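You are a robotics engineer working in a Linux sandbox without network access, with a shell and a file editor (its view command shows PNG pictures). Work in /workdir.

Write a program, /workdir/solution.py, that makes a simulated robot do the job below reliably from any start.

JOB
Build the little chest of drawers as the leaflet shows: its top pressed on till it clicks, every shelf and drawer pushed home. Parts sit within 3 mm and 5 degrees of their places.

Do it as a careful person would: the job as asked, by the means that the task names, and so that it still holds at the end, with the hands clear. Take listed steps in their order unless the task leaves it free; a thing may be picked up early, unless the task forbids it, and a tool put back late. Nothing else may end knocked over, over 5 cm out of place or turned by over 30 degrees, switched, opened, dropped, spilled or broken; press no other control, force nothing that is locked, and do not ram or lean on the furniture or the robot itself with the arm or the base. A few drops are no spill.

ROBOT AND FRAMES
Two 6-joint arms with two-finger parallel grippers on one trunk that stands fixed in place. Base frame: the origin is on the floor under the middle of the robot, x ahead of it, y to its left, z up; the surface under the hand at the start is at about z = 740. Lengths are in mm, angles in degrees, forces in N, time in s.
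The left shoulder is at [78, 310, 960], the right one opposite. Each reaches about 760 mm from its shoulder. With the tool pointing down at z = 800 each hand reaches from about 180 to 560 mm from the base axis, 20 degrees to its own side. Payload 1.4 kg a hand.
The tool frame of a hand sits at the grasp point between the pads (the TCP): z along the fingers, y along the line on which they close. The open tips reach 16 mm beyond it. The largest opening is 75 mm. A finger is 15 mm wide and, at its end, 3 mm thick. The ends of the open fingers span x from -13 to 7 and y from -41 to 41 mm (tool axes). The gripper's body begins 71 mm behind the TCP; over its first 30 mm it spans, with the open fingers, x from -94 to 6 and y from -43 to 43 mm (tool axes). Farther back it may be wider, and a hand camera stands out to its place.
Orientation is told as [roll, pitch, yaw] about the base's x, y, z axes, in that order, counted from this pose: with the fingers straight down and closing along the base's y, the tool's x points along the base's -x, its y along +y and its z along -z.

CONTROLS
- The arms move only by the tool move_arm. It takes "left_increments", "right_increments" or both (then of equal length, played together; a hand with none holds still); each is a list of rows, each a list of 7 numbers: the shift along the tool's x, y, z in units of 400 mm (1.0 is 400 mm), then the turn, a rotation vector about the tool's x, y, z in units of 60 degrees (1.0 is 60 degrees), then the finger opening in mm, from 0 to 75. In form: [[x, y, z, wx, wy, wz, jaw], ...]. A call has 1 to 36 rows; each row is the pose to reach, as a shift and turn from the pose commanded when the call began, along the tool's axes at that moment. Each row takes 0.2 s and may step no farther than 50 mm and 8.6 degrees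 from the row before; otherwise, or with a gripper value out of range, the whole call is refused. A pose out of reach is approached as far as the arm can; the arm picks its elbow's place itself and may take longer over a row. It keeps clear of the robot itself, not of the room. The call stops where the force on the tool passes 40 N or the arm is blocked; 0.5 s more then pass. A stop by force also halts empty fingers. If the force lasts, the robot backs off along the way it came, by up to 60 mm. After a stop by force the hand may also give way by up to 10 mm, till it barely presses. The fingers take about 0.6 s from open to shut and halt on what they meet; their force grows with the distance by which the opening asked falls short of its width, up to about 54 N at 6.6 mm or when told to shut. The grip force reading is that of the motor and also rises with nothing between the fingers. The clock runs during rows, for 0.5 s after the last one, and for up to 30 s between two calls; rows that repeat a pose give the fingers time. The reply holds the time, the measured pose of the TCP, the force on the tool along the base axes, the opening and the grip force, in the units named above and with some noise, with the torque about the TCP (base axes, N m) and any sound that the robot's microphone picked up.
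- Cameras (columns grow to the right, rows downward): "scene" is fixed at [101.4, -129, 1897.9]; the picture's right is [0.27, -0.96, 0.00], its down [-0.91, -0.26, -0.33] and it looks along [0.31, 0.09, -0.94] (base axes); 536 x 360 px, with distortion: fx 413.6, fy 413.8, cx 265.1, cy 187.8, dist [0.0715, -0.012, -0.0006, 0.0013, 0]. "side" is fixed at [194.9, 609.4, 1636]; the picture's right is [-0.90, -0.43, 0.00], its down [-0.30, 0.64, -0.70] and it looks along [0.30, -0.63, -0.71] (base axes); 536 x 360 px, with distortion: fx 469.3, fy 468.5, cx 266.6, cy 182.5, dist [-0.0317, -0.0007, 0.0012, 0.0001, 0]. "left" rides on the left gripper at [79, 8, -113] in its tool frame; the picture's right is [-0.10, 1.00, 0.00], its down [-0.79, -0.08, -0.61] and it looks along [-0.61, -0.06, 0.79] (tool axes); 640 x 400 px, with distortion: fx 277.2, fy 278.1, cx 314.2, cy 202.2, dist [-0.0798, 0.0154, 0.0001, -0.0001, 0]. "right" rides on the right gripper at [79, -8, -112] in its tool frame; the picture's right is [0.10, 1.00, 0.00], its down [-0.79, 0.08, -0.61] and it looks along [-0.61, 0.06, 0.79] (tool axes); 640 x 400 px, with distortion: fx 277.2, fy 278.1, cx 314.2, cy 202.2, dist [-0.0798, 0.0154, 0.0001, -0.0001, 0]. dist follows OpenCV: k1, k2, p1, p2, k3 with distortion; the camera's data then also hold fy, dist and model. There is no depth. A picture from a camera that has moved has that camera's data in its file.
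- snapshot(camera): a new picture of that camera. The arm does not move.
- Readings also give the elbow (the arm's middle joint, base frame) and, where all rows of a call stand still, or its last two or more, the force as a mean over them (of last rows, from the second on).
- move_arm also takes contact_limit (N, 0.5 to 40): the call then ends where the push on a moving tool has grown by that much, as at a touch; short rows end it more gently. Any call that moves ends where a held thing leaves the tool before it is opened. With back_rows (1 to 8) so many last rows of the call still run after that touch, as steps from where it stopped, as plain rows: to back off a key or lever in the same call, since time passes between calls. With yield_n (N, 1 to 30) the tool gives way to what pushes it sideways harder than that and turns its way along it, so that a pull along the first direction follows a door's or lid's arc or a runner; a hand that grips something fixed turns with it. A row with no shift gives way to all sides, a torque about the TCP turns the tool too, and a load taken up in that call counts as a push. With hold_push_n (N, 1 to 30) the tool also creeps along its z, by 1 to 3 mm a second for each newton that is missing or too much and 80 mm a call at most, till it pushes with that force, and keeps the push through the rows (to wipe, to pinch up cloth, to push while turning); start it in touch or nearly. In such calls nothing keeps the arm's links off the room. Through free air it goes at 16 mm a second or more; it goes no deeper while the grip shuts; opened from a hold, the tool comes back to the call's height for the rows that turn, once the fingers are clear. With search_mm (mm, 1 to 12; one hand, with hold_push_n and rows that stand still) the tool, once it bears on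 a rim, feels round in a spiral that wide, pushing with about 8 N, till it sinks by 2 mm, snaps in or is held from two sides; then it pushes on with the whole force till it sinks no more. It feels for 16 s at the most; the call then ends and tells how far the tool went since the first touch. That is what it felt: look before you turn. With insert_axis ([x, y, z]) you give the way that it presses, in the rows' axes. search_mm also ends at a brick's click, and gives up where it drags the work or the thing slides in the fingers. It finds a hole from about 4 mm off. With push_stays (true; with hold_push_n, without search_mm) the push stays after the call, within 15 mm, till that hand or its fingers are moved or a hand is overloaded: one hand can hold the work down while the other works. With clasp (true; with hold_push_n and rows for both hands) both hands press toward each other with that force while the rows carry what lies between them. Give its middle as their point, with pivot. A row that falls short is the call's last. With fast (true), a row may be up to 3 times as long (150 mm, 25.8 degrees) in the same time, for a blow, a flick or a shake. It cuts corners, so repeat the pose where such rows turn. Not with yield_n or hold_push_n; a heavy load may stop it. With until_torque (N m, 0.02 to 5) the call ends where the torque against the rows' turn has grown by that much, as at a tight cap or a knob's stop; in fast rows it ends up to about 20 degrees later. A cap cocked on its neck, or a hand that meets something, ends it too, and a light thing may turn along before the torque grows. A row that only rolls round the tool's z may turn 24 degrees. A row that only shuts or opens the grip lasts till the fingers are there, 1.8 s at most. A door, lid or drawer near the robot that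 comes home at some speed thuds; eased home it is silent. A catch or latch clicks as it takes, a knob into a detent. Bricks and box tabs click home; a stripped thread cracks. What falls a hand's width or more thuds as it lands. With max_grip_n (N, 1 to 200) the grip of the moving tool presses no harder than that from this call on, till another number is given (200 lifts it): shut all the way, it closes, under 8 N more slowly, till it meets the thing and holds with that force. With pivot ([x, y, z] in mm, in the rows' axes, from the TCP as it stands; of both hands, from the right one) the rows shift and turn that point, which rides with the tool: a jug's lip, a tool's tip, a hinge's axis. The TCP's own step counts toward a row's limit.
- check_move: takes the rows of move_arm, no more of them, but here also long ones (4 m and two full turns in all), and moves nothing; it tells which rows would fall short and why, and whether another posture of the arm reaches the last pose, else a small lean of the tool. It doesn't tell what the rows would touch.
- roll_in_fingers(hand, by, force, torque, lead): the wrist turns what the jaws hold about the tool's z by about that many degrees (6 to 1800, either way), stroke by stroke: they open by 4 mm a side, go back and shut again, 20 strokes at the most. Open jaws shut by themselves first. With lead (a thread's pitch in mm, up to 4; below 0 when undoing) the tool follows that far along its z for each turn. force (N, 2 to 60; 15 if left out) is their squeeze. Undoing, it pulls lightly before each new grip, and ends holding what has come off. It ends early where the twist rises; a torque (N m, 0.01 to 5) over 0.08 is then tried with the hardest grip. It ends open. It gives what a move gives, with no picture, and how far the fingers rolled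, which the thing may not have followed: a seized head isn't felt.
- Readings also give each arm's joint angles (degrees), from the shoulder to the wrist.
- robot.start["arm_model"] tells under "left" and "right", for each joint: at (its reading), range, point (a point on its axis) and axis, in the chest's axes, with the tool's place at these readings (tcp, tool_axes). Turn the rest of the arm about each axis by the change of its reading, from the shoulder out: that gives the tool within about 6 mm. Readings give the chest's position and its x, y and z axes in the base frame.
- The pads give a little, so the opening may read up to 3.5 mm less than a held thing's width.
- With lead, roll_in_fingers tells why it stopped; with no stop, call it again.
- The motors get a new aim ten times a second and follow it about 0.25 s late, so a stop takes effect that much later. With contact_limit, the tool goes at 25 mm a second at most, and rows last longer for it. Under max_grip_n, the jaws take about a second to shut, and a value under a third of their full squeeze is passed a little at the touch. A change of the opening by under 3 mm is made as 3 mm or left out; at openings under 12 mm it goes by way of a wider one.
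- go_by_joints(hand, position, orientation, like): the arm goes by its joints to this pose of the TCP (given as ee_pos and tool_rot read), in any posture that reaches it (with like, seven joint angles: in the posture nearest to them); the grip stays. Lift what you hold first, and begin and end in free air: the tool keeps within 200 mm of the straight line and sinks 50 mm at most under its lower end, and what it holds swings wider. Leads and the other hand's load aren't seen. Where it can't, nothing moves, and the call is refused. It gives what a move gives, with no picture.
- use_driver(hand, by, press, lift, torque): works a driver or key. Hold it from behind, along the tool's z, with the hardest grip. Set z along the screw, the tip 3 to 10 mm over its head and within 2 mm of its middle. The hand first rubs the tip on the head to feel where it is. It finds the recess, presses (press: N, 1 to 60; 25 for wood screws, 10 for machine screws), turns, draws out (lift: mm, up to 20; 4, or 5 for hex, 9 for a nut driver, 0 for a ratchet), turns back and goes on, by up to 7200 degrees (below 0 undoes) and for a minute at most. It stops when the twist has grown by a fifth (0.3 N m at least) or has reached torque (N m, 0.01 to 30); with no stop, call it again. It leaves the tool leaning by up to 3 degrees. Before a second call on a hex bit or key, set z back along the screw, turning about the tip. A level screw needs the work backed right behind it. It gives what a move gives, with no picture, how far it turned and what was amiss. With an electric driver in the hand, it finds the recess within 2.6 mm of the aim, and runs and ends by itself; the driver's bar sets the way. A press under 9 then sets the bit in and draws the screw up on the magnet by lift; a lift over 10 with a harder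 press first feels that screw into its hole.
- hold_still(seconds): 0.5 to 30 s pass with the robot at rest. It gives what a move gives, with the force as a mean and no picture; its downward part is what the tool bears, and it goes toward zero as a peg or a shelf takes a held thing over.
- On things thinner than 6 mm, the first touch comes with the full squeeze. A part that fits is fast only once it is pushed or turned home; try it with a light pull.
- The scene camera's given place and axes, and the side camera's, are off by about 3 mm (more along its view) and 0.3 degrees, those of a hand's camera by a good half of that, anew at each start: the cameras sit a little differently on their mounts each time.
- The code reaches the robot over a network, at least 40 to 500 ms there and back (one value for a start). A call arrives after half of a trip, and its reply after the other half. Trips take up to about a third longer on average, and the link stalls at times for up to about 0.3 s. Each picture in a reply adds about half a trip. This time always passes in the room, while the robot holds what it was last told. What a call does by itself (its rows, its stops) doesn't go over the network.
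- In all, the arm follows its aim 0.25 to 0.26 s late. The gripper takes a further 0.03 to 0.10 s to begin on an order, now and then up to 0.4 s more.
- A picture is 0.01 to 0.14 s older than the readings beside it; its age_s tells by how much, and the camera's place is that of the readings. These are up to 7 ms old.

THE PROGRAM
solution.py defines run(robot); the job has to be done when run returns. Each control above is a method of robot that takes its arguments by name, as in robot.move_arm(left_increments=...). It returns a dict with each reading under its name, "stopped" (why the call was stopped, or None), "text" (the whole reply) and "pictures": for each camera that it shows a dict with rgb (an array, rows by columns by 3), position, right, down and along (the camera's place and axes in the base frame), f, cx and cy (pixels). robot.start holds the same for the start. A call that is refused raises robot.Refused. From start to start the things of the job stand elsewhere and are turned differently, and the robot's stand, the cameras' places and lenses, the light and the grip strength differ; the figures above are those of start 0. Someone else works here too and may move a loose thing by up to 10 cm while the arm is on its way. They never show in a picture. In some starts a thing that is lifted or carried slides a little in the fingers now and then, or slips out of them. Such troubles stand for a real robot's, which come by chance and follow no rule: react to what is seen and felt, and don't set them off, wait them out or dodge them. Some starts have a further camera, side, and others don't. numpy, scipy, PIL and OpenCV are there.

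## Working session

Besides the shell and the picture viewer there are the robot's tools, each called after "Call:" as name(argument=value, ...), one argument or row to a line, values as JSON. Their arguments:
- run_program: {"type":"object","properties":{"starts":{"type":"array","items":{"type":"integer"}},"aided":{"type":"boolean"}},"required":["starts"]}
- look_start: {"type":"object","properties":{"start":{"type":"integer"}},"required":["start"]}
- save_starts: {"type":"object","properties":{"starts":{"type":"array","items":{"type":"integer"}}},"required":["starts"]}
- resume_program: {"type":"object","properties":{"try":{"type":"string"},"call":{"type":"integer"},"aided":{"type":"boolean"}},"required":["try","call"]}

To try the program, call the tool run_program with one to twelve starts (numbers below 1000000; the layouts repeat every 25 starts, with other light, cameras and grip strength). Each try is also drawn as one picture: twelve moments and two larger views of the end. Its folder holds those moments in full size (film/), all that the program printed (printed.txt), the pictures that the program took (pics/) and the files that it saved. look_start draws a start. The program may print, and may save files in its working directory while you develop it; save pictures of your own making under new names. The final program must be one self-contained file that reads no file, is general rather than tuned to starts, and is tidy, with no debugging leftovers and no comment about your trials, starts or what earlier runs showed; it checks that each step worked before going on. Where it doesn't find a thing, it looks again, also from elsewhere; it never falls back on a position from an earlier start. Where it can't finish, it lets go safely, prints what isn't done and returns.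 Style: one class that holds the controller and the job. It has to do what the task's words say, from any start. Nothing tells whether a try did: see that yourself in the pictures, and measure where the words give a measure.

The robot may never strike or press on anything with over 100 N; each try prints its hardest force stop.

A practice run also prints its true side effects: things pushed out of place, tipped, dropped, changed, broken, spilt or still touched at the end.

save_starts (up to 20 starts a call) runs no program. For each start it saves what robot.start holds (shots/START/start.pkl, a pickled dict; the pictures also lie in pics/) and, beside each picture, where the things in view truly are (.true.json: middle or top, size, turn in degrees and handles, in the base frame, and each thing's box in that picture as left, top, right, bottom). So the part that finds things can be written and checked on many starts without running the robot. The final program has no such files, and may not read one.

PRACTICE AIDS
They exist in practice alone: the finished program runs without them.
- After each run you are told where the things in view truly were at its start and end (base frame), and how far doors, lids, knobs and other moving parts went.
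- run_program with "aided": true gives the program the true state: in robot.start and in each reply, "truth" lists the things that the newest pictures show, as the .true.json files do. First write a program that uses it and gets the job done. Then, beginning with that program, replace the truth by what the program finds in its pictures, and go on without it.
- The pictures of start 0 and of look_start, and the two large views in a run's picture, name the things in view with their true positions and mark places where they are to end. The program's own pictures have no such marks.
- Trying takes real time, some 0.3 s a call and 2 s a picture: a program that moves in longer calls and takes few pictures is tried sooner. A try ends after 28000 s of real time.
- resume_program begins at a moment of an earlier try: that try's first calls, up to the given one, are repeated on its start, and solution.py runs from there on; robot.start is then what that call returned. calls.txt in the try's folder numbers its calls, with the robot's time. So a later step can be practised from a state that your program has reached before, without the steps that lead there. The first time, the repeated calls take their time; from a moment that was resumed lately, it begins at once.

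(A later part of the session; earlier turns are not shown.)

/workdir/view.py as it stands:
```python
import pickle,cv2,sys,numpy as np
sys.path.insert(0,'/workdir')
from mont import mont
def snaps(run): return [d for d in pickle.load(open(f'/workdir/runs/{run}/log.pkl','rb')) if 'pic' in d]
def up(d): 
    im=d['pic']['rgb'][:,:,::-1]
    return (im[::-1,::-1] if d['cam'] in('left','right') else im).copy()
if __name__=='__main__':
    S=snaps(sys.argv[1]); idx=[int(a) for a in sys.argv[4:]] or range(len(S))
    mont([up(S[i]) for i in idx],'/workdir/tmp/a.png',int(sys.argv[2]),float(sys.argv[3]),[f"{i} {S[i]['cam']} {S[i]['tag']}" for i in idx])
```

```bash
cd /workdir && cat src/kin.py src/xbase.py src/vis0.py geo.py reach.py
```

```text
import numpy as np, time, pickle, cv2
from scipy.spatial.transform import Rotation as Rot
R0=np.diag([-1.,1.,-1.])
def rpy(r,p,y): return Rot.from_euler('xyz',[r,p,y],degrees=True).as_matrix()
def tool_R(r,p,y): return rpy(r,p,y)@R0
def to_rpy(R): return Rot.from_matrix(R@R0).as_euler('xyz',degrees=True)
def pose(R,t):
    T=np.eye(4); T[:3,:3]=R; T[:3,3]=t; return T
def inv(T): return pose(T[:3,:3].T,-T[:3,:3].T@T[:3,3])
def expm(w): return cv2.Rodrigues(np.asarray(w,float))[0]
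def logm(R): return Rot.from_matrix(R).as_rotvec()
class Kin:
    def __init__(s,start,hand):
        m=start['arm_model'][hand]; k=[0,1,3,4,5,6]
        s.q0=np.radians(m['at'])[k]; s.rng=np.radians(m['range'])[k]
        s.pt=np.array(m['point'])[k]+[0,0,960.]
        s.ax=np.array(m['axis'])[k]; s.ax/=np.linalg.norm(s.ax,axis=1)[:,None]
        u,_,vt=np.linalg.svd(np.array(m['tool_axes']).T)
        s.T0=pose(u@vt,np.array(m['tcp'])+[0,0,960.])
    def fk(s,q,full=False):
        R=np.eye(3); t=np.zeros(3); P=[];A=[]
        for i in range(6):
            P.append(R@s.pt[i]+t); A.append(R@s.ax[i])
            Ri=expm(s.ax[i]*(q[i]-s.q0[i]))
            t=t+R@(s.pt[i]-Ri@s.pt[i]); R=R@Ri
        T=pose(R,t)@s.T0
        return (T,np.array(P),np.array(A)) if full else T
    def jac(s,q):
        T,P,A=s.fk(q,True)
        return T,np.vstack([np.cross(A,T[:3,3]-P).T,A.T])
    def ik(s,T,q=None,it=60):
        q=(s.q0 if q is None else q).copy(); W=np.array([1,1,1,200,200,200.])
        for _ in range(it):
            C,J=s.jac(q); e=np.r_[T[:3,3]-C[:3,3],logm(T[:3,:3]@C[:3,:3].T)]*W
            if np.linalg.norm(e)<0.02: break
            Jw=J*W[:,None]; d=np.linalg.solve(Jw.T@Jw+25*np.eye(6),Jw.T@e)
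            d*=min(1,0.4/np.abs(d).max()); q=np.clip(q+d,s.rng[:,0],s.rng[:,1])
        return q,np.linalg.norm(e)
class X:
    verbose=False
    def __init__(s,robot):
        s.r=robot; s.last=robot.start; s.K={h:Kin(robot.start,h) for h in('left','right')} if 'arm_model' in robot.start else None
        s.cmd={h:s.meas(h) for h in('left','right')}; s.jaw={'left':75.,'right':75.}; s.log=[]
    def meas(s,h): return pose(tool_R(*s.last[h+'_tool_rot']),s.last[h+'_ee_pos'])
    def rec(s,tag,r):
        s.last=r
        d={k:v for k,v in r.items() if k!='pictures'}; d['tag']=tag; d['cmd']={h:T.copy() for h,T in s.cmd.items()}
        s.log.append(d); return d
    def snap(s,cam,tag=''):
        r=s.r.snapshot(camera=cam)
        d={k:v for k,v in r.items() if k!='pictures'}; d['tag']='snap '+tag; d['pic']=dict(r['pictures'][cam]); d['cam']=cam
        d['state']={k:v for k,v in s.last.items() if k not in('pictures','truth')}
        s.log.append(d); return r
    def rows(s,h,T,jaw,step=30,turn=6,hold=1):
        D=inv(s.cmd[h])@T; w=np.degrees(logm(D[:3,:3]))
        n=max(1,int(np.ceil(max(np.linalg.norm(D[:3,3])/step,np.linalg.norm(w)/turn))))
        return [[*(D[:3,3]*f/400),*(w*f/60),jaw] for f in list(np.arange(1,n+1)/n)+[1]*hold]
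    def move(s,h,T,jaw=None,tag='',step=30,turn=6,hold=1,**k):
        if jaw is not None: s.jaw[h]=jaw
        rows=s.rows(h,T,s.jaw[h],step,turn,hold)
        t=time.time()
        r=s.r.move_arm(**{h+'_increments':[[float(x) for x in row] for row in rows]},**k); s.cmd[h]=T.copy(); s.rec(tag,r)
        M=s.meas(h)
        if s.verbose: print(tag,h,'t',r['clock'],'err',(M[:3,3]-T[:3,3]).round(1),np.degrees(logm(M[:3,:3]@T[:3,:3].T)).round(1),'F',r[h+'_ft_force'],'gap',r[h+'_finger_gap'],r['stopped'],'%.1fs'%(time.time()-t))
        return r
    def save(s): pickle.dump(s.log,open('log.pkl','wb'))
def P(x,y,z,r=0,p=0,w=0): return pose(tool_R(r,p,w),[x,y,z])
from scipy.spatial import ConvexHull
from scipy.ndimage import gaussian_filter1d
MOUNT={'left':pose(expm(np.radians([-28.44,-31.37,91.76])),[79.0,7.76,-111.54]),'right':pose(expm(np.radians([-30.57,-27.72,81.08])),[78.94,-7.75,-112.97])}
GAMMA=float(__import__('os').environ.get('GAM',1))
def box(x0,x1,y0,y1,z0,z1): return np.array([[x,y,z] for x in(x0,x1) for y in(y0,y1) for z in(z0,z1)],float)
def unit(v): return v/np.maximum(np.linalg.norm(v,axis=-1,keepdims=True),1e-9)
def apply(T,p): return p@T[:3,:3].T+T[:3,3]
def twist(d): return pose(expm(d[3:]),d[:3])
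def flat(x,y,z,yaw): return pose(rpy(0,0,yaw),[x,y,z])
class Shape:
    def __init__(s,pieces,edges=True):
        s.pieces=pieces; s.planes=[]; cand=[]
        for pts in pieces:
            h=ConvexHull(pts); eq=np.unique(h.equations.round(6),axis=0); s.planes.append(eq)
            v=pts[h.vertices]; on=np.abs(v@eq[:,:3].T+eq[:,3])<1e-3
            cand+=[(v[i],v[j]) for i in range(len(v)) for j in range(i) if (on[i]&on[j]).sum()>=2]
        n=max(len(e) for e in s.planes)
        s.planes=np.array([np.vstack([e]+[e[:1]]*(n-len(e))) for e in s.planes])
        allp=np.vstack(pieces); s.lo,s.hi=allp.min(0),allp.max(0)
        s.a=s.b=np.zeros((0,3))
        if edges: s.find_edges(cand,allp)
    def inside(s,p):
        return ((np.einsum('...k,spk->...sp',p,s.planes[:,:,:3])+s.planes[:,:,3]).max(-1)<1e-6).any(-1)
    def find_edges(s,cand,allp):
        ang=(np.arange(24)+.37)*np.pi/12; out={}
        for a,b in cand:
            L=np.linalg.norm(b-a); t=(b-a)/L
            if t[np.argmax(np.abs(t))]<0: a,b,t=b,a,-t
            u=unit(np.cross(t,np.eye(3)[np.argmin(np.abs(t))])); ring=0.2*(np.cos(ang)[:,None]*u+np.sin(ang)[:,None]*np.cross(t,u))
            cut=np.unique(np.clip(np.r_[0,L,(allp-a)@t],0,L).round(3))
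            fill=s.inside(a+((cut[1:]+cut[:-1])/2)[:,None,None]*t+ring).sum(1)
            key=tuple((np.r_[t,a-(a@t)*t].round(2)+0.).tolist())
            out.setdefault(key,(t,a-(a@t)*t,[]))[2].extend((a@t+c0,a@t+c1) for c0,c1,f in zip(cut,cut[1:],fill) if f not in(0,12,24))
        A=[];B=[]
        for t,o,spans in out.values():
            merged=[]
            for c0,c1 in sorted(spans):
                if merged and c0<merged[-1][1]+.01: merged[-1][1]=max(c1,merged[-1][1])
                else: merged.append([c0,c1])
            for c0,c1 in merged:
                if c1-c0>2.4: A.append(o+c0*t);B.append(o+c1*t)
        s.a,s.b=np.array(A),np.array(B)
    def hit(s,o,d,grow=-0.03):
        """first hit parameter along rays o+t d (body frame), inf where none"""
        res=np.full(len(d),np.inf)
        with np.errstate(divide='ignore',invalid='ignore'):
            t0,t1=(s.lo-grow-o)/d,(s.hi+grow-o)/d
            k=np.flatnonzero(np.minimum(t0,t1).max(1)<np.maximum(t0,t1).min(1))
            if len(k):
                N=s.planes[:,:,:3]; den=np.einsum('nk,spk->nsp',d[k],N); t=-(N@o+s.planes[:,:,3]-grow)/den
                tin=np.where(den<0,t,-np.inf).max(2); tout=np.where(den>=0,t,np.inf).min(2)
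                res[k]=np.where((tin<tout)&(tout>0),tin,np.inf).min(1)
        return res
def hand_shape(gap):
    g=gap/2; F=np.array([[8,0,15],[-8,0,16],[-52,0,-46],[-92,0,-68],[12,0,-75],[8,3.5,15],[-8,3.5,16],[7,14.5,-29],[7,24,-52],[7,25,-70],[-60,25,-70]],float)+[0,g,0]
    return Shape([F,F*[1,-1,1],box(-94,10,-44,44,-150,-63)],False)
class Cam:
    def __init__(s,pic):
        s.f=np.array([pic['f'],pic.get('fy',pic['f'])]); s.c=np.array([pic['cx'],pic['cy']]); s.k=np.array(pic.get('dist',np.zeros(5)),float)
        u,_,vt=np.linalg.svd(np.c_[pic['right'],pic['down'],pic['along']]); s.T=pose(u@vt,pic['position']); s.rgb=pic['rgb']; s.h,s.w=s.rgb.shape[:2]
        im=(s.rgb/255.)**GAMMA; lum=im.mean(2)
        s.im=np.dstack([lum,(im[...,0]-im[...,2])*.7,(im[...,1]-lum)*1.5]).astype(np.float32)
    def px(s,p):
        z=np.maximum(p[...,2:],1.); n=p[...,:2]/z; r=np.minimum((n*n).sum(-1,keepdims=True),3.); k=s.k
        x,y=n[...,:1],n[...,1:]
        n=n*(1+r*(k[0]+r*(k[1]+r*k[4])))+np.concatenate([2*k[2]*x*y+k[3]*(r+2*x*x),k[2]*(r+2*y*y)+2*k[3]*x*y],-1)
        return n*s.f+s.c
    def rays(s,uv):
        K=np.array([[s.f[0],0,s.c[0]],[0,s.f[1],s.c[1]],[0,0,1]])
        n=cv2.undistortPointsIter(np.asarray(uv,float).reshape(-1,1,2),K,s.k,None,None,(3,20,1e-6))[:,0]; return np.c_[n,np.ones(len(n))]
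    def chunks(s,T,bodies,blockers,length=9):
        """visible edge pieces: body index, ends in the body frame"""
        Ci=inv(T); I=[];A=[];B=[];W=[];E=[]
        for i,(sh,Tb) in enumerate(bodies):
            M=Ci@Tb; a,b=apply(M,sh.a),apply(M,sh.b)
            n=np.clip(np.linalg.norm(s.px(a)-s.px(b),axis=1)/length,0,60); n=np.where((n>.4)&(np.maximum(a[:,2],b[:,2])>20),np.maximum(n.round(),1),0).astype(int)
            e=np.repeat(np.arange(len(n)),n); j=np.arange(len(e))-np.repeat(np.cumsum(n)-n,n)
            za,zb=np.maximum(a[e,2],20),np.maximum(b[e,2],20)
            f0,f1=[(f*za/(f*za+(1-f)*zb))[:,None] for f in((j+.12)/n[e],(j+.88)/n[e])]
            p,q=sh.a[e]*(1-f0)+sh.b[e]*f0,sh.a[e]*(1-f1)+sh.b[e]*f1
            I.append(np.full(len(e),i));A.append(p);B.append(q);E.append(e);W.append(np.stack([apply(Tb,p),apply(Tb,q)],1))
        I,A,B,W,E=map(np.concatenate,(I,A,B,W,E))
        c=apply(Ci,W); uv=s.px(c); ok=((c[...,2]>20)&(uv>3).all(-1)&(uv<[s.w-4,s.h-4]).all(-1)&(np.linalg.norm(c[...,:2],axis=-1)<1.7*c[...,2])).all(1)
        for group,grow in((blockers,1.5),(bodies,-.03)):
            for sh,Tb in group:
                k=np.flatnonzero(ok); o=apply(inv(Tb),T[:3,3]); d=(W[k].reshape(-1,3)-T[:3,3])@Tb[:3,:3]
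                ok[k]=(sh.hit(o,d,grow)>1-.3/np.linalg.norm(d,axis=1)).reshape(-1,2).all(1)
        return I[ok],A[ok],B[ok],E[ok]
    def profile(s,p,q,reach,step=.5):
        t=unit(q-p); n=np.c_[-t[:,1],t[:,0]]; off=np.arange(-reach-2,reach+2.01,step); f=np.linspace(0,1,6)
        g=((p[:,None]+f[:,None]*(q-p)[:,None])[:,:,None]+off[:,None]*n[:,None,None]).astype(np.float32).reshape(len(p),-1,2)
        v=cv2.remap(s.im,g,None,cv2.INTER_LINEAR,borderMode=cv2.BORDER_REPLICATE).reshape(len(p),6,len(off),3).mean(1)
        d=gaussian_filter1d(v,.7/step,axis=1,order=1)/step; m=int(2/step)
        d=d/(gaussian_filter1d(v[...,:1],6/step,axis=1)+.15**GAMMA)/GAMMA
        return n,off[m:-m],d[:,m:-m]
import sys; sys.path[:0]=['/workdir/src','/workdir']
exec(open('/workdir/src/kin.py').read()); exec(open('/workdir/src/vis0.py').read())
from view import snaps, mont
np.set_printoptions(precision=2,suppress=True,linewidth=170)
G=dict(p_x0=-34.,p_x1=30.,p_w=6.5,p_y=66.,p_d=21.,
 t_x0=-30.,t_x1=34.,t_w=6.5,t_y=66.,t_h=12.,h_l=48.,h_w=8.,h_z=32.,h_x=0.,h_p=36.,h_pw=6.,h_pl=6.,
 r_u0=5.,r_u1=168.,r_v0=270.,r_v1=436.,l_u0=-125.,l_u1=-55.,l_w=4.,l_v0=104.,l_v1=438.,
 s_t0=-32.,s_t1=32.,s_u0=-32.,s_u1=32.,s_h=130.,s_b=20.,g_1=39.5,g_2=84.,g_w=7.,g_d=3.,b_0=58.,b_1=65.,b_d=3.,s_c=3.,s_ch=7.,
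 d_l=116.,d_w=4.,d_f=6.,d_bw=4.,d_b=4.)
def slab(x0,x1,y0,y1,z0,z1,mx0,mx1,ys,w):
    P=[box(x0,mx0,y0,y1,z0,z1),box(mx1,x1,y0,y1,z0,z1)]; e=[y0,*[y+k*w for y in ys for k in(-1,1)],y1]
    return P+[box(mx0,mx1,e[i],e[i+1],z0,z1) for i in range(0,len(e),2)]
def panel(g,left,right,back):
    """left/right: grooves on the +y / -y face"""
    P=[]; x1=g['b_0'] if back else 58.; zs=[0,g['g_1'],g['g_1']+g['g_w'],g['g_2'],g['g_2']+g['g_w'],g['s_h']]
    for i in range(5):
        d=g['g_d']*(i%2); P.append(box(-58,x1,-6+d*right,6-d*left,zs[i],zs[i+1]))
    if back: P+=[box(x1,g['b_1'],-6+g['b_d']*right,6-g['b_d']*left,0,g['s_h']),box(g['b_1'],70,-6,6,0,g['s_h'])]
    b=g['s_b']; top=163-b; c=g['s_c']
    P.append(np.vstack([box(g['s_t0'],g['s_t1'],-6,6,-b+3,0),box(g['s_t0']+2,g['s_t1']-2,-4,4,-b,0)]))
    P.append(np.vstack([box(g['s_u0'],g['s_u1'],-6,6,g['s_h'],top-g['s_ch']),box(g['s_u0']+c,g['s_u1']-c,-6+c,6-c,g['s_h'],top)]))
    return P
def pieces(g):
    S={}
    S['plinth']=slab(-74,74,-84,84,24-g['p_d'],24,g['p_x0'],g['p_x1'],[-g['p_y'],0,g['p_y']],g['p_w'])+[box(-74,74,-84,84,0,24-g['p_d'])]
    hx=g['h_x']
    S['top']=slab(-70,70,-84,84,0,g['t_h'],g['t_x0'],g['t_x1'],[-g['t_y'],0,g['t_y']],g['t_w'])+[box(hx-g['h_w'],hx+g['h_w'],-g['h_l'],g['h_l'],g['h_z'],44)]+[box(hx-g['h_pw'],hx+g['h_pw'],k*g['h_p']-g['h_pl'],k*g['h_p']+g['h_pl'],g['t_h'],g['h_z']) for k in(-1,1)]
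    S['board']=[box(-170,170,-440,440,-9,0),box(g['r_u0'],g['r_u1'],g['r_v0'],g['r_v1'],0,22)]+[box(u-g['l_w'],u+g['l_w'],g['l_v0'],g['l_v1'],0,9) for u in(g['l_u0'],g['l_u1'])]
    S['sideL']=panel(g,0,1,1);S['sideR']=panel(g,1,0,1);S['div']=panel(g,1,1,0)
    S['back']=[box(-3,3,-63.5,63.5,0,130)];S['shelf']=[box(-58,58,-30,30,0,6)]
    L=g['d_l'];w=g['d_w'];x0=65-L
    S['drawer']=[box(x0,65,-26,26,0,g['d_b']),box(x0,65,-26,-26+w,g['d_b'],38),box(x0,65,26-w,26,g['d_b'],38),box(x0,x0+g['d_f'],-26+w,26-w,g['d_b'],38),box(65-g['d_bw'],65,-26+w,26-w,g['d_b'],38)]
    return S
def shapes(g): return {k:Shape(v) for k,v in pieces(g).items()}
KNOB=Shape([box(-65,-51,-8,8,11,27)],False)
def layout0(bx=465,by=-150):
    W=[('board',flat(bx,by,749,0)),('plinth',flat(bx+65,by-10,749,0)),('top',flat(bx+80,by+177,749,-90)),('sideL',flat(bx+85,by+378,771,0)),('div',flat(bx+85,by+334,771,0)),('sideR',flat(bx+85,by+290,771,0)),('back',flat(bx+85,by+417,755,-90))]
    W+=[('shelf',flat(bx-90,by+142+86*k,758,0)) for k in range(4)]
    return W
DR0=[('drawer',flat(x,y,749,a+90)) for x,y,a in((439,-551,160),(542.5,-310,-90),(381,-281,-16),(552,-557,-156),(543,-395,-90),(383,-395,-90))]
def draw(cam,T,bodies,blockers,scale=2,flip=True,crop=None):
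    I,A,B,E=cam.chunks(T,bodies,blockers,5); im=cv2.resize(cam.rgb[:,:,::-1],None,fx=scale,fy=scale,interpolation=cv2.INTER_CUBIC)
    for i,a,b in zip(I,A,B):
        M=inv(T)@bodies[i][1]; p,q=[(((cam.px(apply(M,x))+.5)*scale-.5)*16).round().astype(int) for x in(a,b)]
        cv2.line(im,tuple(p),tuple(q),(255,0,255) if i%2 else (0,255,0),1,cv2.LINE_AA,4)
    im=im[::-1,::-1].copy() if flip else im
    return im if crop is None else im[int(crop[1]*scale):int(crop[3]*scale),int(crop[0]*scale):int(crop[2]*scale)]
def skew_jac(cam,pc,n):
    """d(normal offset)/d(point in camera frame)"""
    base=cam.px(pc); return np.stack([((cam.px(pc+e*.05)-base)*n).sum(1)/.05 for e in np.eye(3)],1)
def fit_cam(cam,T,bodies,blockers,sig=(6,3),rounds=((40,3),(14,1.5),(5,0),(3,0),(2,0)),rng=np.random.default_rng(0)):
    T0=T.copy(); S=np.r_[[sig[0]]*3,[np.radians(sig[1])]*3]
    for reach,blur in rounds:
        I,A,B,E=cam.chunks(T,bodies,blockers); M=np.array([inv(T)@b[1] for b in bodies])[I]
        a,b=[np.einsum('nij,nj->ni',M[:,:3,:3],x)+M[:,:3,3] for x in(A,B)]; m=(a+b)/2
        n,off,d=cam.profile(cam.px(a),cam.px(b),reach); r=np.linalg.norm(d,axis=2)
        g=skew_jac(cam,m,n); J=-np.c_[g,np.cross(m,g)]
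        if blur:
            sc=r/(r+.1); sc=gaussian_filter1d(sc,blur*1.2,axis=1)-gaussian_filter1d(sc,blur*6,axis=1); mu=np.zeros(6); C=np.diag(S**2)*(reach/40)**2
            for it in range(7):
                x=rng.multivariate_normal(mu,C,1500 if it==0 else 400); k=np.clip(((x@J.T+reach)*2).round().astype(int),0,len(off)-1)
                v=sc[np.arange(len(J)),k].sum(1); e=x[np.argsort(-v)[:30]]; mu=e.mean(0); C=np.cov(e.T)*1.2+C*.03
            T=T@twist(mu)
        else:
            pk=(r[:,1:-1]>r[:,:-2])&(r[:,1:-1]>=r[:,2:]); w=np.where(pk,r[:,1:-1],0)*np.exp(-.5*(off[1:-1]/(reach*.6))**2); k=w.argmax(1)+1; i=np.arange(len(k))
            y=off[k]+.25*(r[i,k-1]-r[i,k+1])/np.minimum(r[i,k-1]-2*r[i,k]+r[i,k+1],-1e-6); st=np.where(w.max(1)>0,r[i,k],0); w0=st**2/(st**2+.06**2); x=np.zeros(6)
            for it in range(6):
                res=y-J@x; w=w0/(1+(res/(.25*reach))**2)**2; H=J.T@(J*w[:,None])+np.diag(1/S**2)*.1; x=np.linalg.solve(H,J.T@(w*y))
            T=T@twist(x)
    return T,dict(I=I,A=A,B=B,E=E,n=n,res=y-J@x,w=w,w0=w0,H=H,uv=cam.px(m)+n*y[:,None],ok=w.sum()/len(w),J=J,g=g,y=y,sgn=np.sign(d[i,k,0])*np.minimum(1,np.abs(d[i,k,0])/.15),last=x)
def hands(st,T=None,cam=None):
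    out=[]
    for h in('left','right'):
        Th=T@inv(MOUNT[h]) if h==cam else pose(tool_R(*st[h+'_tool_rot']),st[h+'_ee_pos'])
        out.append((hand_shape(st[h+'_finger_gap']),Th))
    return out
if __name__=='__main__':
    t=time.time(); SH=shapes(G); print(time.time()-t,{k:len(v.a) for k,v in SH.items()})
    bodies=[(SH[n],T) for n,T in layout0()+DR0]; ims=[]
    for d in snaps('004_start0')[2:]:
        cam=Cam(d['pic']); t=time.time(); T,inf=fit_cam(cam,cam.T,bodies,hands(d['state'],cam.T,d['cam']))
        T,inf=fit_cam(cam,T,bodies,hands(d['state'],T,d['cam']),rounds=((3,0),(2,0)))
        print(d['tag'],T[:3,3]-cam.T[:3,3],np.degrees(logm(T[:3,:3]@cam.T[:3,:3].T)),inf['ok'],len(inf['w']),time.time()-t)
        ims.append(draw(cam,T,bodies,hands(d['state'],T,d['cam']),1.5))
    mont(ims[:2]+ims[3:],'tmp/a.png',2,1)
import sys; sys.path.insert(0,'/workdir/src')
from kin import *
d=pickle.load(open('/workdir/shots/0/start.pkl','rb')); KK={h:Kin(d,h) for h in('left','right')}
def aik(hand,T):
    """analytic IK, returns degrees in a mirrored-free convention (yaw,j2,j3,j4,j5,j6) and margin"""
    b=np.array([60,300. if hand=='left' else -300.,960]); R=T[:3,:3]
    w=T[:3,3]-R[:,0]*44-R[:,2]*166.3-b
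    a=np.arctan2(w[1],w[0]); r=np.hypot(w[0],w[1])-20; h=w[2]
    L=rpy(0,0,-np.degrees(a))@R; z=L[:,2]
    j5=np.arcsin(z[1]); ph=np.arctan2(-z[2],z[0])
    M=(rpy(0,np.degrees(ph),0)@rpy(0,0,np.degrees(j5))).T@L
    j6=np.arctan2(M[1,0],-M[2,0])
    r-=73.9*np.cos(ph); h+=73.9*np.sin(ph)
    D=np.hypot(r,h); l1,l2=264,np.hypot(245.1,60)
    if D>=l1+l2: return None,l1+l2-D
    e=np.arctan2(h,r)+np.arccos((l1*l1+D*D-l2*l2)/(2*l1*D)); j2=np.pi/2-e
    f=np.arctan2(h-l1*np.sin(e),r-l1*np.cos(e))-np.arctan2(60,245.1)
    j3=-f-j2+np.pi/2; j4=ph+f
    q=np.degrees([a,j2,j3,j4,j5,j6])
    return q,min(l1+l2-D,3*(88-abs(q[3])),3*(88-abs(q[4])),3*(118-abs(q[5])),3*(q[1]+88),3*(175-q[2]))
def TT(x,y,z,lean=0,yaw=0,roll=0): return pose(tool_R(roll,-lean,yaw),[x,y,z])
if __name__=='__main__':
    np.set_printoptions(precision=1,suppress=True,linewidth=170)
    for T in (TT(400,100,900,20,-20),TT(450,-60,900,50,0),TT(450,-60,1000,60,-90)):
        print(aik('left',T),np.degrees(KK['left'].ik(T)[0]),KK['left'].ik(T)[1])
    def table(name,hand,z,yaw,leans,xs=range(300,641,40),ys=range(200,-321,-40)):
        print(name,hand,'z',z,'yaw',yaw,': least lean with 20 mm margin'); print('     '+' '.join('%4d'%y for y in ys))
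        for x in xs:
            print('%4d '%x+' '.join('%4s'%next((a for a in leans if aik(hand,TT(x,y,z,a,yaw))[1]>20),'.') for y in ys))
    L=list(range(0,91,10))
    table('panel','left',920,0,L); table('back','left',1015,-90,L); table('panel','right',920,0,L); table('back','right',1015,90,L)
```

```bash
cd /workdir && cat fitall.py fiterr.py fitgeo.py view.py mont.py tools_truth.py src/x4.py; cat tmp/G.json
```

```text
from geo import *
import os
os.environ['OMP_NUM_THREADS']='1'
def job(run,g,prev=None):
    SH=shapes(g); W=layout0()+DR0; bodies=[(SH[n],T) for n,T in W]; out=[]
    for j,d in enumerate(snaps(run)):
        if d['cam']=='scene': continue
        cam=Cam(d['pic']); bl=lambda T:hands(d['state'],T,d['cam'])+[(KNOB,T) for n,T in DR0]
        if prev is None:
            c=[fit_cam(cam,cam.T,bodies,bl(cam.T),rng=np.random.default_rng(s)) for s in range(2)]; T=max(c,key=lambda x:x[1]['ok'])[0]
        else: T=prev[j]['T']
        T,inf=fit_cam(cam,T,bodies,bl(T),rounds=((3,0),(2,0)))
        out.append(dict(T=T,C=cam.T,inf=inf,cam=d['cam'],tag=d['tag'],state=d['state']))
    return out
if __name__=='__main__':
    from multiprocessing import Pool
    runs=['007_start75','007_start100','007_start125','007_start150']
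    with Pool(2) as p: R=p.starmap(job,[(r,G) for r in runs])
    pickle.dump(dict(zip(runs,R)),open('tmp/fits.pkl','wb'))
    for r,o in zip(runs,R):
        print(r,np.array([f['inf']['ok'] for f in o]).round(2).tolist())
from geo import *
R=pickle.load(open('tmp/fits.pkl','rb')); st=pickle.load(open('shots/0/start.pkl','rb'))
for run,F in R.items():
  for h in('left','right'):
    K=Kin(st,h); D=[]
    for f in F:
        if f['cam']!=h: continue
        s=f['state']; M=pose(tool_R(*s[h+'_tool_rot']),s[h+'_ee_pos']); q,_=K.ik(M,np.radians(s[h+'_joint angles'])[[0,1,3,4,5,6]])
        X=inv(M)@f['C']; Tt=f['T']@inv(MOUNT[h]); qt,_=K.ik(Tt,q); qc,_=K.ik(s['cmd'][h],q)
        D.append(np.r_[np.degrees(q),np.degrees(qt-q),np.degrees(q-qc),X[:3,3]])
    D=np.array(D); print(run,h,'mean',D[:,6:12].mean(0),'std',D[:,6:12].std(0),D[:,18:].std(0))
    if run=='007_start150' and h=='right':
        for f,d in zip([f for f in F if f['cam']==h],D): print('%9s'%f['tag'][5:],d[:6].round(0),d[6:12],d[12:18].round(1))
from geo import *
import json,os
from multiprocessing import Pool
R=pickle.load(open('tmp/fits.pkl','rb'))
if os.path.exists('tmp/G.json'): g0,dW=json.load(open('tmp/G.json')); dW=np.array(dW); G.update(g0)
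else: dW=np.zeros((17,6))
for a in sys.argv[2:]: k,v=a.split('='); G[k]=float(v)
keys=list(G); W0=layout0()+DR0; NP=len(keys)+17*6+2
def job(a):
    run,g,dW,fits,reach=a; SH=shapes(g); DS=[]
    for k in keys:
        P=pieces({**g,k:g[k]+.2}); P0=pieces(g); D={}
        for n in P:
            if any(np.abs(x-y).max()>0 for x,y in zip(P[n],P0[n])):
                s=Shape(P[n]); m=(np.abs(SH[n].a[:,None]-s.a).sum(2)+np.abs(SH[n].b[:,None]-s.b).sum(2)).argmin(1); d=((s.a+s.b)[m]-SH[n].a-SH[n].b)/.4; d[np.abs(d).max(1)>3]=0; D[n]=d
        DS.append(D)
    bodies=[(SH[n],T@twist(d)) for (n,T),d in zip(W0,dW)]; H=np.zeros((NP,NP)); b=np.zeros(NP); tot=0
    for d,f in zip(snaps(run),fits):
        if '_' in f['tag']: continue
        cam=Cam(d['pic']); T,inf=fit_cam(cam,f['T'],bodies,hands(d['state'],f['T'],d['cam'])+[(KNOB,T) for n,T in DR0],rounds=((2.5,0),(reach,0))); f['T']=T; f['inf']=inf
        I,E=inf['I'],inf['E']; M=np.array([inv(T)@x[1] for x in bodies])[I]; gb=np.einsum('ni,nij->nj',inf['g'],M[:,:3,:3]); K=np.zeros((len(I),NP)); m=(inf['A']+inf['B'])/2
        for i,(n,_) in enumerate(W0):
            k=I==i; K[k,len(keys)+6*i:len(keys)+6*i+6]=np.c_[gb[k],np.cross(m[k],gb[k])]
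            for j,D in enumerate(DS):
                if n in D: K[k,j]=(gb[k]*D[n][E[k]]).sum(1)
        K[:,-1 if d['cam']=='left' else -2]=inf['sgn']; w=inf['w']; J=inf['J']; y=inf['res']
        Q=np.linalg.solve(J.T@(J*w[:,None])+1e-6*np.eye(6),(J*w[:,None]).T@K); K=K-J@Q; H+=K.T@(K*w[:,None]); b+=K.T@(w*y); tot+=w.sum()
    return H,b,fits,tot
for it in range(int(sys.argv[1])):
    reach=3 if it<int(sys.argv[1])-2 else 2
    with Pool(2) as p: o=p.map(job,[(r,G,dW,R[r],reach) for r in R])
    H=sum(x[0] for x in o); b=sum(x[1] for x in o); R={r:x[2] for r,x in zip(R,o)}
    sp=np.full((17,6),1e-5); sp[11:]=[.3,.3,1e-5,1e-5,1e-5,.005]; sp[6]=[.5,.5,.3,.01,.02,.005]; sp[3:6]=[.2,.1,.1,.003,.001,.002]; sp[2,:2]=.2; sp[7:11,:2]=.05
    pr=np.r_[np.full(len(keys),1.),1/sp.ravel()**2,1,1]; x=np.linalg.solve(H+np.diag(pr),b-np.r_[np.zeros(len(keys)),dW.ravel(),0,0]*pr)
    for j,k in enumerate(keys): G[k]+=1.4*x[j]
    dW=dW+x[len(keys):-2].reshape(17,6); print(it,sum(x[3] for x in o),'bias',x[-2:])
print({k:round(float(v),2) for k,v in G.items()}); print((dW*[1,1,1,57.3,57.3,57.3])[2:].round(2).tolist())
json.dump([G,dW.tolist()],open('tmp/G.json','w')); pickle.dump(R,open('tmp/fits.pkl','wb'))
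import pickle,cv2,sys,numpy as np
sys.path.insert(0,'/workdir')
from mont import mont
def snaps(run): return [d for d in pickle.load(open(f'/workdir/runs/{run}/log.pkl','rb')) if 'pic' in d]
def up(d): 
    im=d['pic']['rgb'][:,:,::-1]
    return (im[::-1,::-1] if d['cam'] in('left','right') else im).copy()
if __name__=='__main__':
    S=snaps(sys.argv[1]); idx=[int(a) for a in sys.argv[4:]] or range(len(S))
    mont([up(S[i]) for i in idx],'/workdir/tmp/a.png',int(sys.argv[2]),float(sys.argv[3]),[f"{i} {S[i]['cam']} {S[i]['tag']}" for i in idx])
import sys, cv2, numpy as np
def mont(files, out, cols=3, scale=1.0, labels=None):
    ims=[cv2.imread(f) if isinstance(f,str) else f for f in files]
    ims=[cv2.resize(i,None,fx=scale,fy=scale,interpolation=cv2.INTER_CUBIC if scale>1 else cv2.INTER_AREA) for i in ims]
    h=max(i.shape[0] for i in ims); w=max(i.shape[1] for i in ims)
    rows=(len(ims)+cols-1)//cols
    M=np.zeros((rows*h,cols*w,3),np.uint8)
    for k,i in enumerate(ims):
        r,c=divmod(k,cols); M[r*h:r*h+i.shape[0],c*w:c*w+i.shape[1]]=i
        l=labels[k] if labels else (files[k][-30:] if isinstance(files[k],str) else str(k))
        cv2.putText(M,l,(c*w+3,r*h+14),0,0.45,(0,0,255),1)
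    cv2.imwrite(out,M)
if __name__=='__main__':
    mont(sys.argv[4:],sys.argv[1],int(sys.argv[2]),float(sys.argv[3]))
import json,glob,pickle
def truth(s):
    T={}
    for f in glob.glob(f'shots/{s}/pics/*.true.json'):
        for t in json.load(open(f))['things']:
            T[(t['name'],tuple(t['centre']))]=t
    return list(T.values())
if __name__=='__main__':
  for s in range(25):
    d=pickle.load(open(f'shots/{s}/start.pkl','rb'))
    print('---',s,list(d['pictures']),d['left_ee_pos'],d['right_ee_pos'],d['chest position'], d['pictures']['scene']['position'], d['pictures']['scene']['rgb'].shape, d['pictures']['scene']['f'])
    T=sorted(truth(s),key=lambda t:t['name'])
    print('; '.join(f"{t['name'].replace('chest ','').replace(' screw drawer','')} {[int(c) for c in t['centre']]} {int(t['yaw'])}" for t in T if 'chest' in t['name'] or 'drawer' in t['name']))
POSES={'left': [[418, 308, 965, -2, -47, -36], [366, 235, 899, -2, -23, -55], [329, -2, 970, 10, -14, -17], [313, 249, 959, 6, -39, -49], [332, 168, 979, 0, -48, -53], [301, 165, 911, -1, -36, 2], [440, 258, 966, -3, -18, -21], [302, -29, 895, 2, -16, -36], [470, 105, 965, -7, -24, -47], [417, 233, 965, -7, -38, -12], [324, 57, 887, 9, -42, -27], [451, 192, 965, 9, -15, -26], [381, 107, 853, -4, -25, 37], [487, 79, 965, -4, -45, -68], [375, 222, 854, 0, -22, -29], [307, -20, 940, 2, -19, 17], [280, -36, 958, 9, -29, -53], [315, 110, 873, -7, -36, -40], [304, 42, 865, -5, -30, -41], [354, -76, 969, -9, -33, -3], [395, 188, 875, -8, -19, -68], [333, 67, 924, -10, -44, -35], [308, 54, 904, -8, -44, -24], [464, 192, 965, 9, -1, -63], [457, 306, 965, -7, -38, -63], [350, 128, 939, 2, -25, -23]], 'right': [[450, -375, 914, 2, -47, 34], [349, -186, 979, 6, -13, -13], [327, -379, 929, 1, -26, 12], [332, -68, 894, -4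, -46, 17], [321, -239, 910, -9, -31, 15], [317, -264, 920, 4, -32, 0], [329, -315, 937, 9, -21, -34], [470, -37, 907, 10, -47, 56], [327, -243, 912, -8, -31, -17], [408, -149, 911, -4, -49, 3], [457, -358, 964, 1, -11, -8], [386, -316, 1006, -9, -9, 30], [297, -398, 1009, -9, -36, 63], [468, -265, 917, 0, -35, -10], [346, -293, 935, -2, -8, -14], [407, -56, 953, -6, -28, 63], [300, -292, 872, -7, -28, 25], [478, -197, 918, -6, -46, 61], [318, 11, 875, -3, -38, -9], [353, 38, 892, 5, -36, 75], [330, -194, 974, -7, -46, 64], [377, -330, 965, 1, -16, 40], [527, -95, 915, 7, -24, 11], [310, -274, 936, 0, -22, 28], [390, -122, 903, -7, -30, 45], [499, -229, 886, 5, -5, 68]]}
def run(robot):
    x=X(robot)
    x.move('left',P(280,450,1000),jaw=0); x.move('right',P(280,-480,1000),jaw=0)
    for h in('left','right'):
        for i,p in enumerate(POSES[h]):
            c=x.cmd[h].copy(); c[2,3]=max(c[2,3],980); x.move(h,c,step=45,hold=0)
            x.move(h,P(p[0],p[1],max(p[2],980),*p[3:]),step=45,turn=8,hold=0)
            x.move(h,P(*p),hold=2,jaw=75 if i%2 else 0); x.snap(h,'p%d'%i)
            if i%9==0:
                for k,dd in enumerate(([0,15,0,0,0,4],[0,-15,0,0,0,-4],[15,0,0,4,0,0],[-15,0,0,-4,0,0])):
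                    x.move(h,P(*(np.array(p)+dd))); x.move(h,P(*p),hold=2); x.snap(h,'p%d_%d'%(i,k))
        c=x.cmd[h].copy(); c[2,3]=1000; x.move(h,c); x.move(h,P(280,450 if h=='left' else -480,1000))
    x.snap('scene'); x.save()
[{"p_x0": -32.434969929513436, "p_x1": 32.286414662113536, "p_w": 6.138487692378518, "p_y": 65.96383929646271, "p_d": 20.808475423449497, "t_x0": -32.43872968262974, "t_x1": 32.4970020235827, "t_w": 6.154234342997942, "t_y": 65.80737131644582, "t_h": 11.961322204315865, "h_l": 47.05023048433683, "h_w": 7.3186347432907795, "h_z": 30.845647546451886, "h_x": -0.02518362373073592, "h_p": 35.91988468233508, "h_pw": 6.762154435713996, "h_pl": 5.267159165659501, "r_u0": 12.481697516368511, "r_u1": 159.72931009217947, "r_v0": 268.56526675187746, "r_v1": 436.372945293219, "l_u0": -124.96158075641642, "l_u1": -54.89228455874205, "l_w": 5.098361441285624, "l_v0": 105.07643164460299, "l_v1": 436.4182265071013, "s_t0": -32.001535924893055, "s_t1": 32.0070202330878, "s_u0": -32.10080259329781, "s_u1": 31.91521110122087, "s_h": 130.7360989288734, "s_b": 19.12795577759578, "g_1": 39.291622519265424, "g_2": 85.01486023847073, "g_w": 7.378854494970925, "g_d": 3.5886352993972817, "b_0": 56.53258506561292, "b_1": 65.472101174849, "b_d": 3.8903174813672363, "s_c": 2.8461924552003848, "s_ch": 6.943727739950815, "d_l": 114.2874174775717, "d_w": 3.664967383044031, "d_f": 6.841388756205631, "d_bw": 4.120979921357048, "d_b": 3.933905515279763}, [[-1.4242904232300523e-09, -1.1345436493124545e-09, 8.753248039770118e-09, 1.9882597769402e-06, 5.263332228786103e-07, 4.840243862579563e-07], [4.77340025932809e-09, -6.953558316969986e-09, 6.839955139419932e-09, 2.9081579309852453e-07, 6.481421313684858e-07, -1.693382274551541e-07], [-0.027165013611449355, 0.0062234745309632,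 -3.8475606240103215e-09, 6.068378235665122e-07, -1.1067735675882053e-07, -4.022386956824175e-08], [0.07230519282902059, 0.10373157521110189, 0.1359794732825765, -0.0011279172226185963, 0.0008570317321522041, 0.00018631462892349415], [0.11921293210279683, 0.0662306276927071, 0.07870308991594958, -0.0011099274714336856, 0.0004374111572901956, 0.001438308375537229], [0.07427324747953683, 0.2137652675977084, 0.10917402235286643, -5.61943067879308e-05, 0.00030989288205921346, 0.00024483313527700327], [-2.554390506431534, 0.39043629768547067, 0.13024258288034296, -0.0018604200732516994, 0.03146319179117992, -0.0042132875745531165], [0.026538767733592903, -0.03481338796183788, -2.449926339077276e-09, 1.6974073955687301e-07, 3.8107336004736695e-07, 3.056773550706434e-08], [-0.015080930675131256, -0.004084152892735133, -2.5164890496246614e-09, 5.338844219680708e-08, 2.566997095494257e-07, -2.8275137750572813e-09], [-0.01284285265356535, 0.042954038501242055, -2.2074724690052906e-09, 1.3493820691079875e-07, 2.5770136640077154e-07, 3.90308091674097e-09], [-0.04220003766382936, 0.10575370342647471, -4.587133893767785e-09, 5.988057564443295e-10, 1.2709706518831026e-07, 2.0440499353310436e-08], [-0.1148330207050541, -0.044857805731416345, -4.0617810264250467e-10, 2.920120934292154e-08, -3.2228804785723566e-09, 0.0034253211300233092], [-0.49501345561415705, -0.2452467224449214, -3.852756539994534e-10, -1.9026312427482836e-08, -1.3809674340591234e-07, -0.0009581914123737196], [-0.6551915072515203, -0.05310800852727303, -1.7464246826321322e-09, -1.3070579581348944e-07, 2.536608278895156e-08, 0.009108816374786643], [-0.10256486898037609, -0.021964854874684272, -8.361591354443091e-10, 2.4620561880092105e-08, -1.0717282338508703e-08, -0.003057367215574583], [-0.8733437746085482, -0.32512947344559473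, -1.3684731227177513e-09, 2.7157856355742196e-08, -1.1243275167559095e-07, -0.0018159173111954585], [-0.6446275953732709, -0.10179319414023817, 1.3469419499667334e-09, -8.108592706273578e-08, -6.394054221136005e-09, -0.0024059895373098185]]]
```

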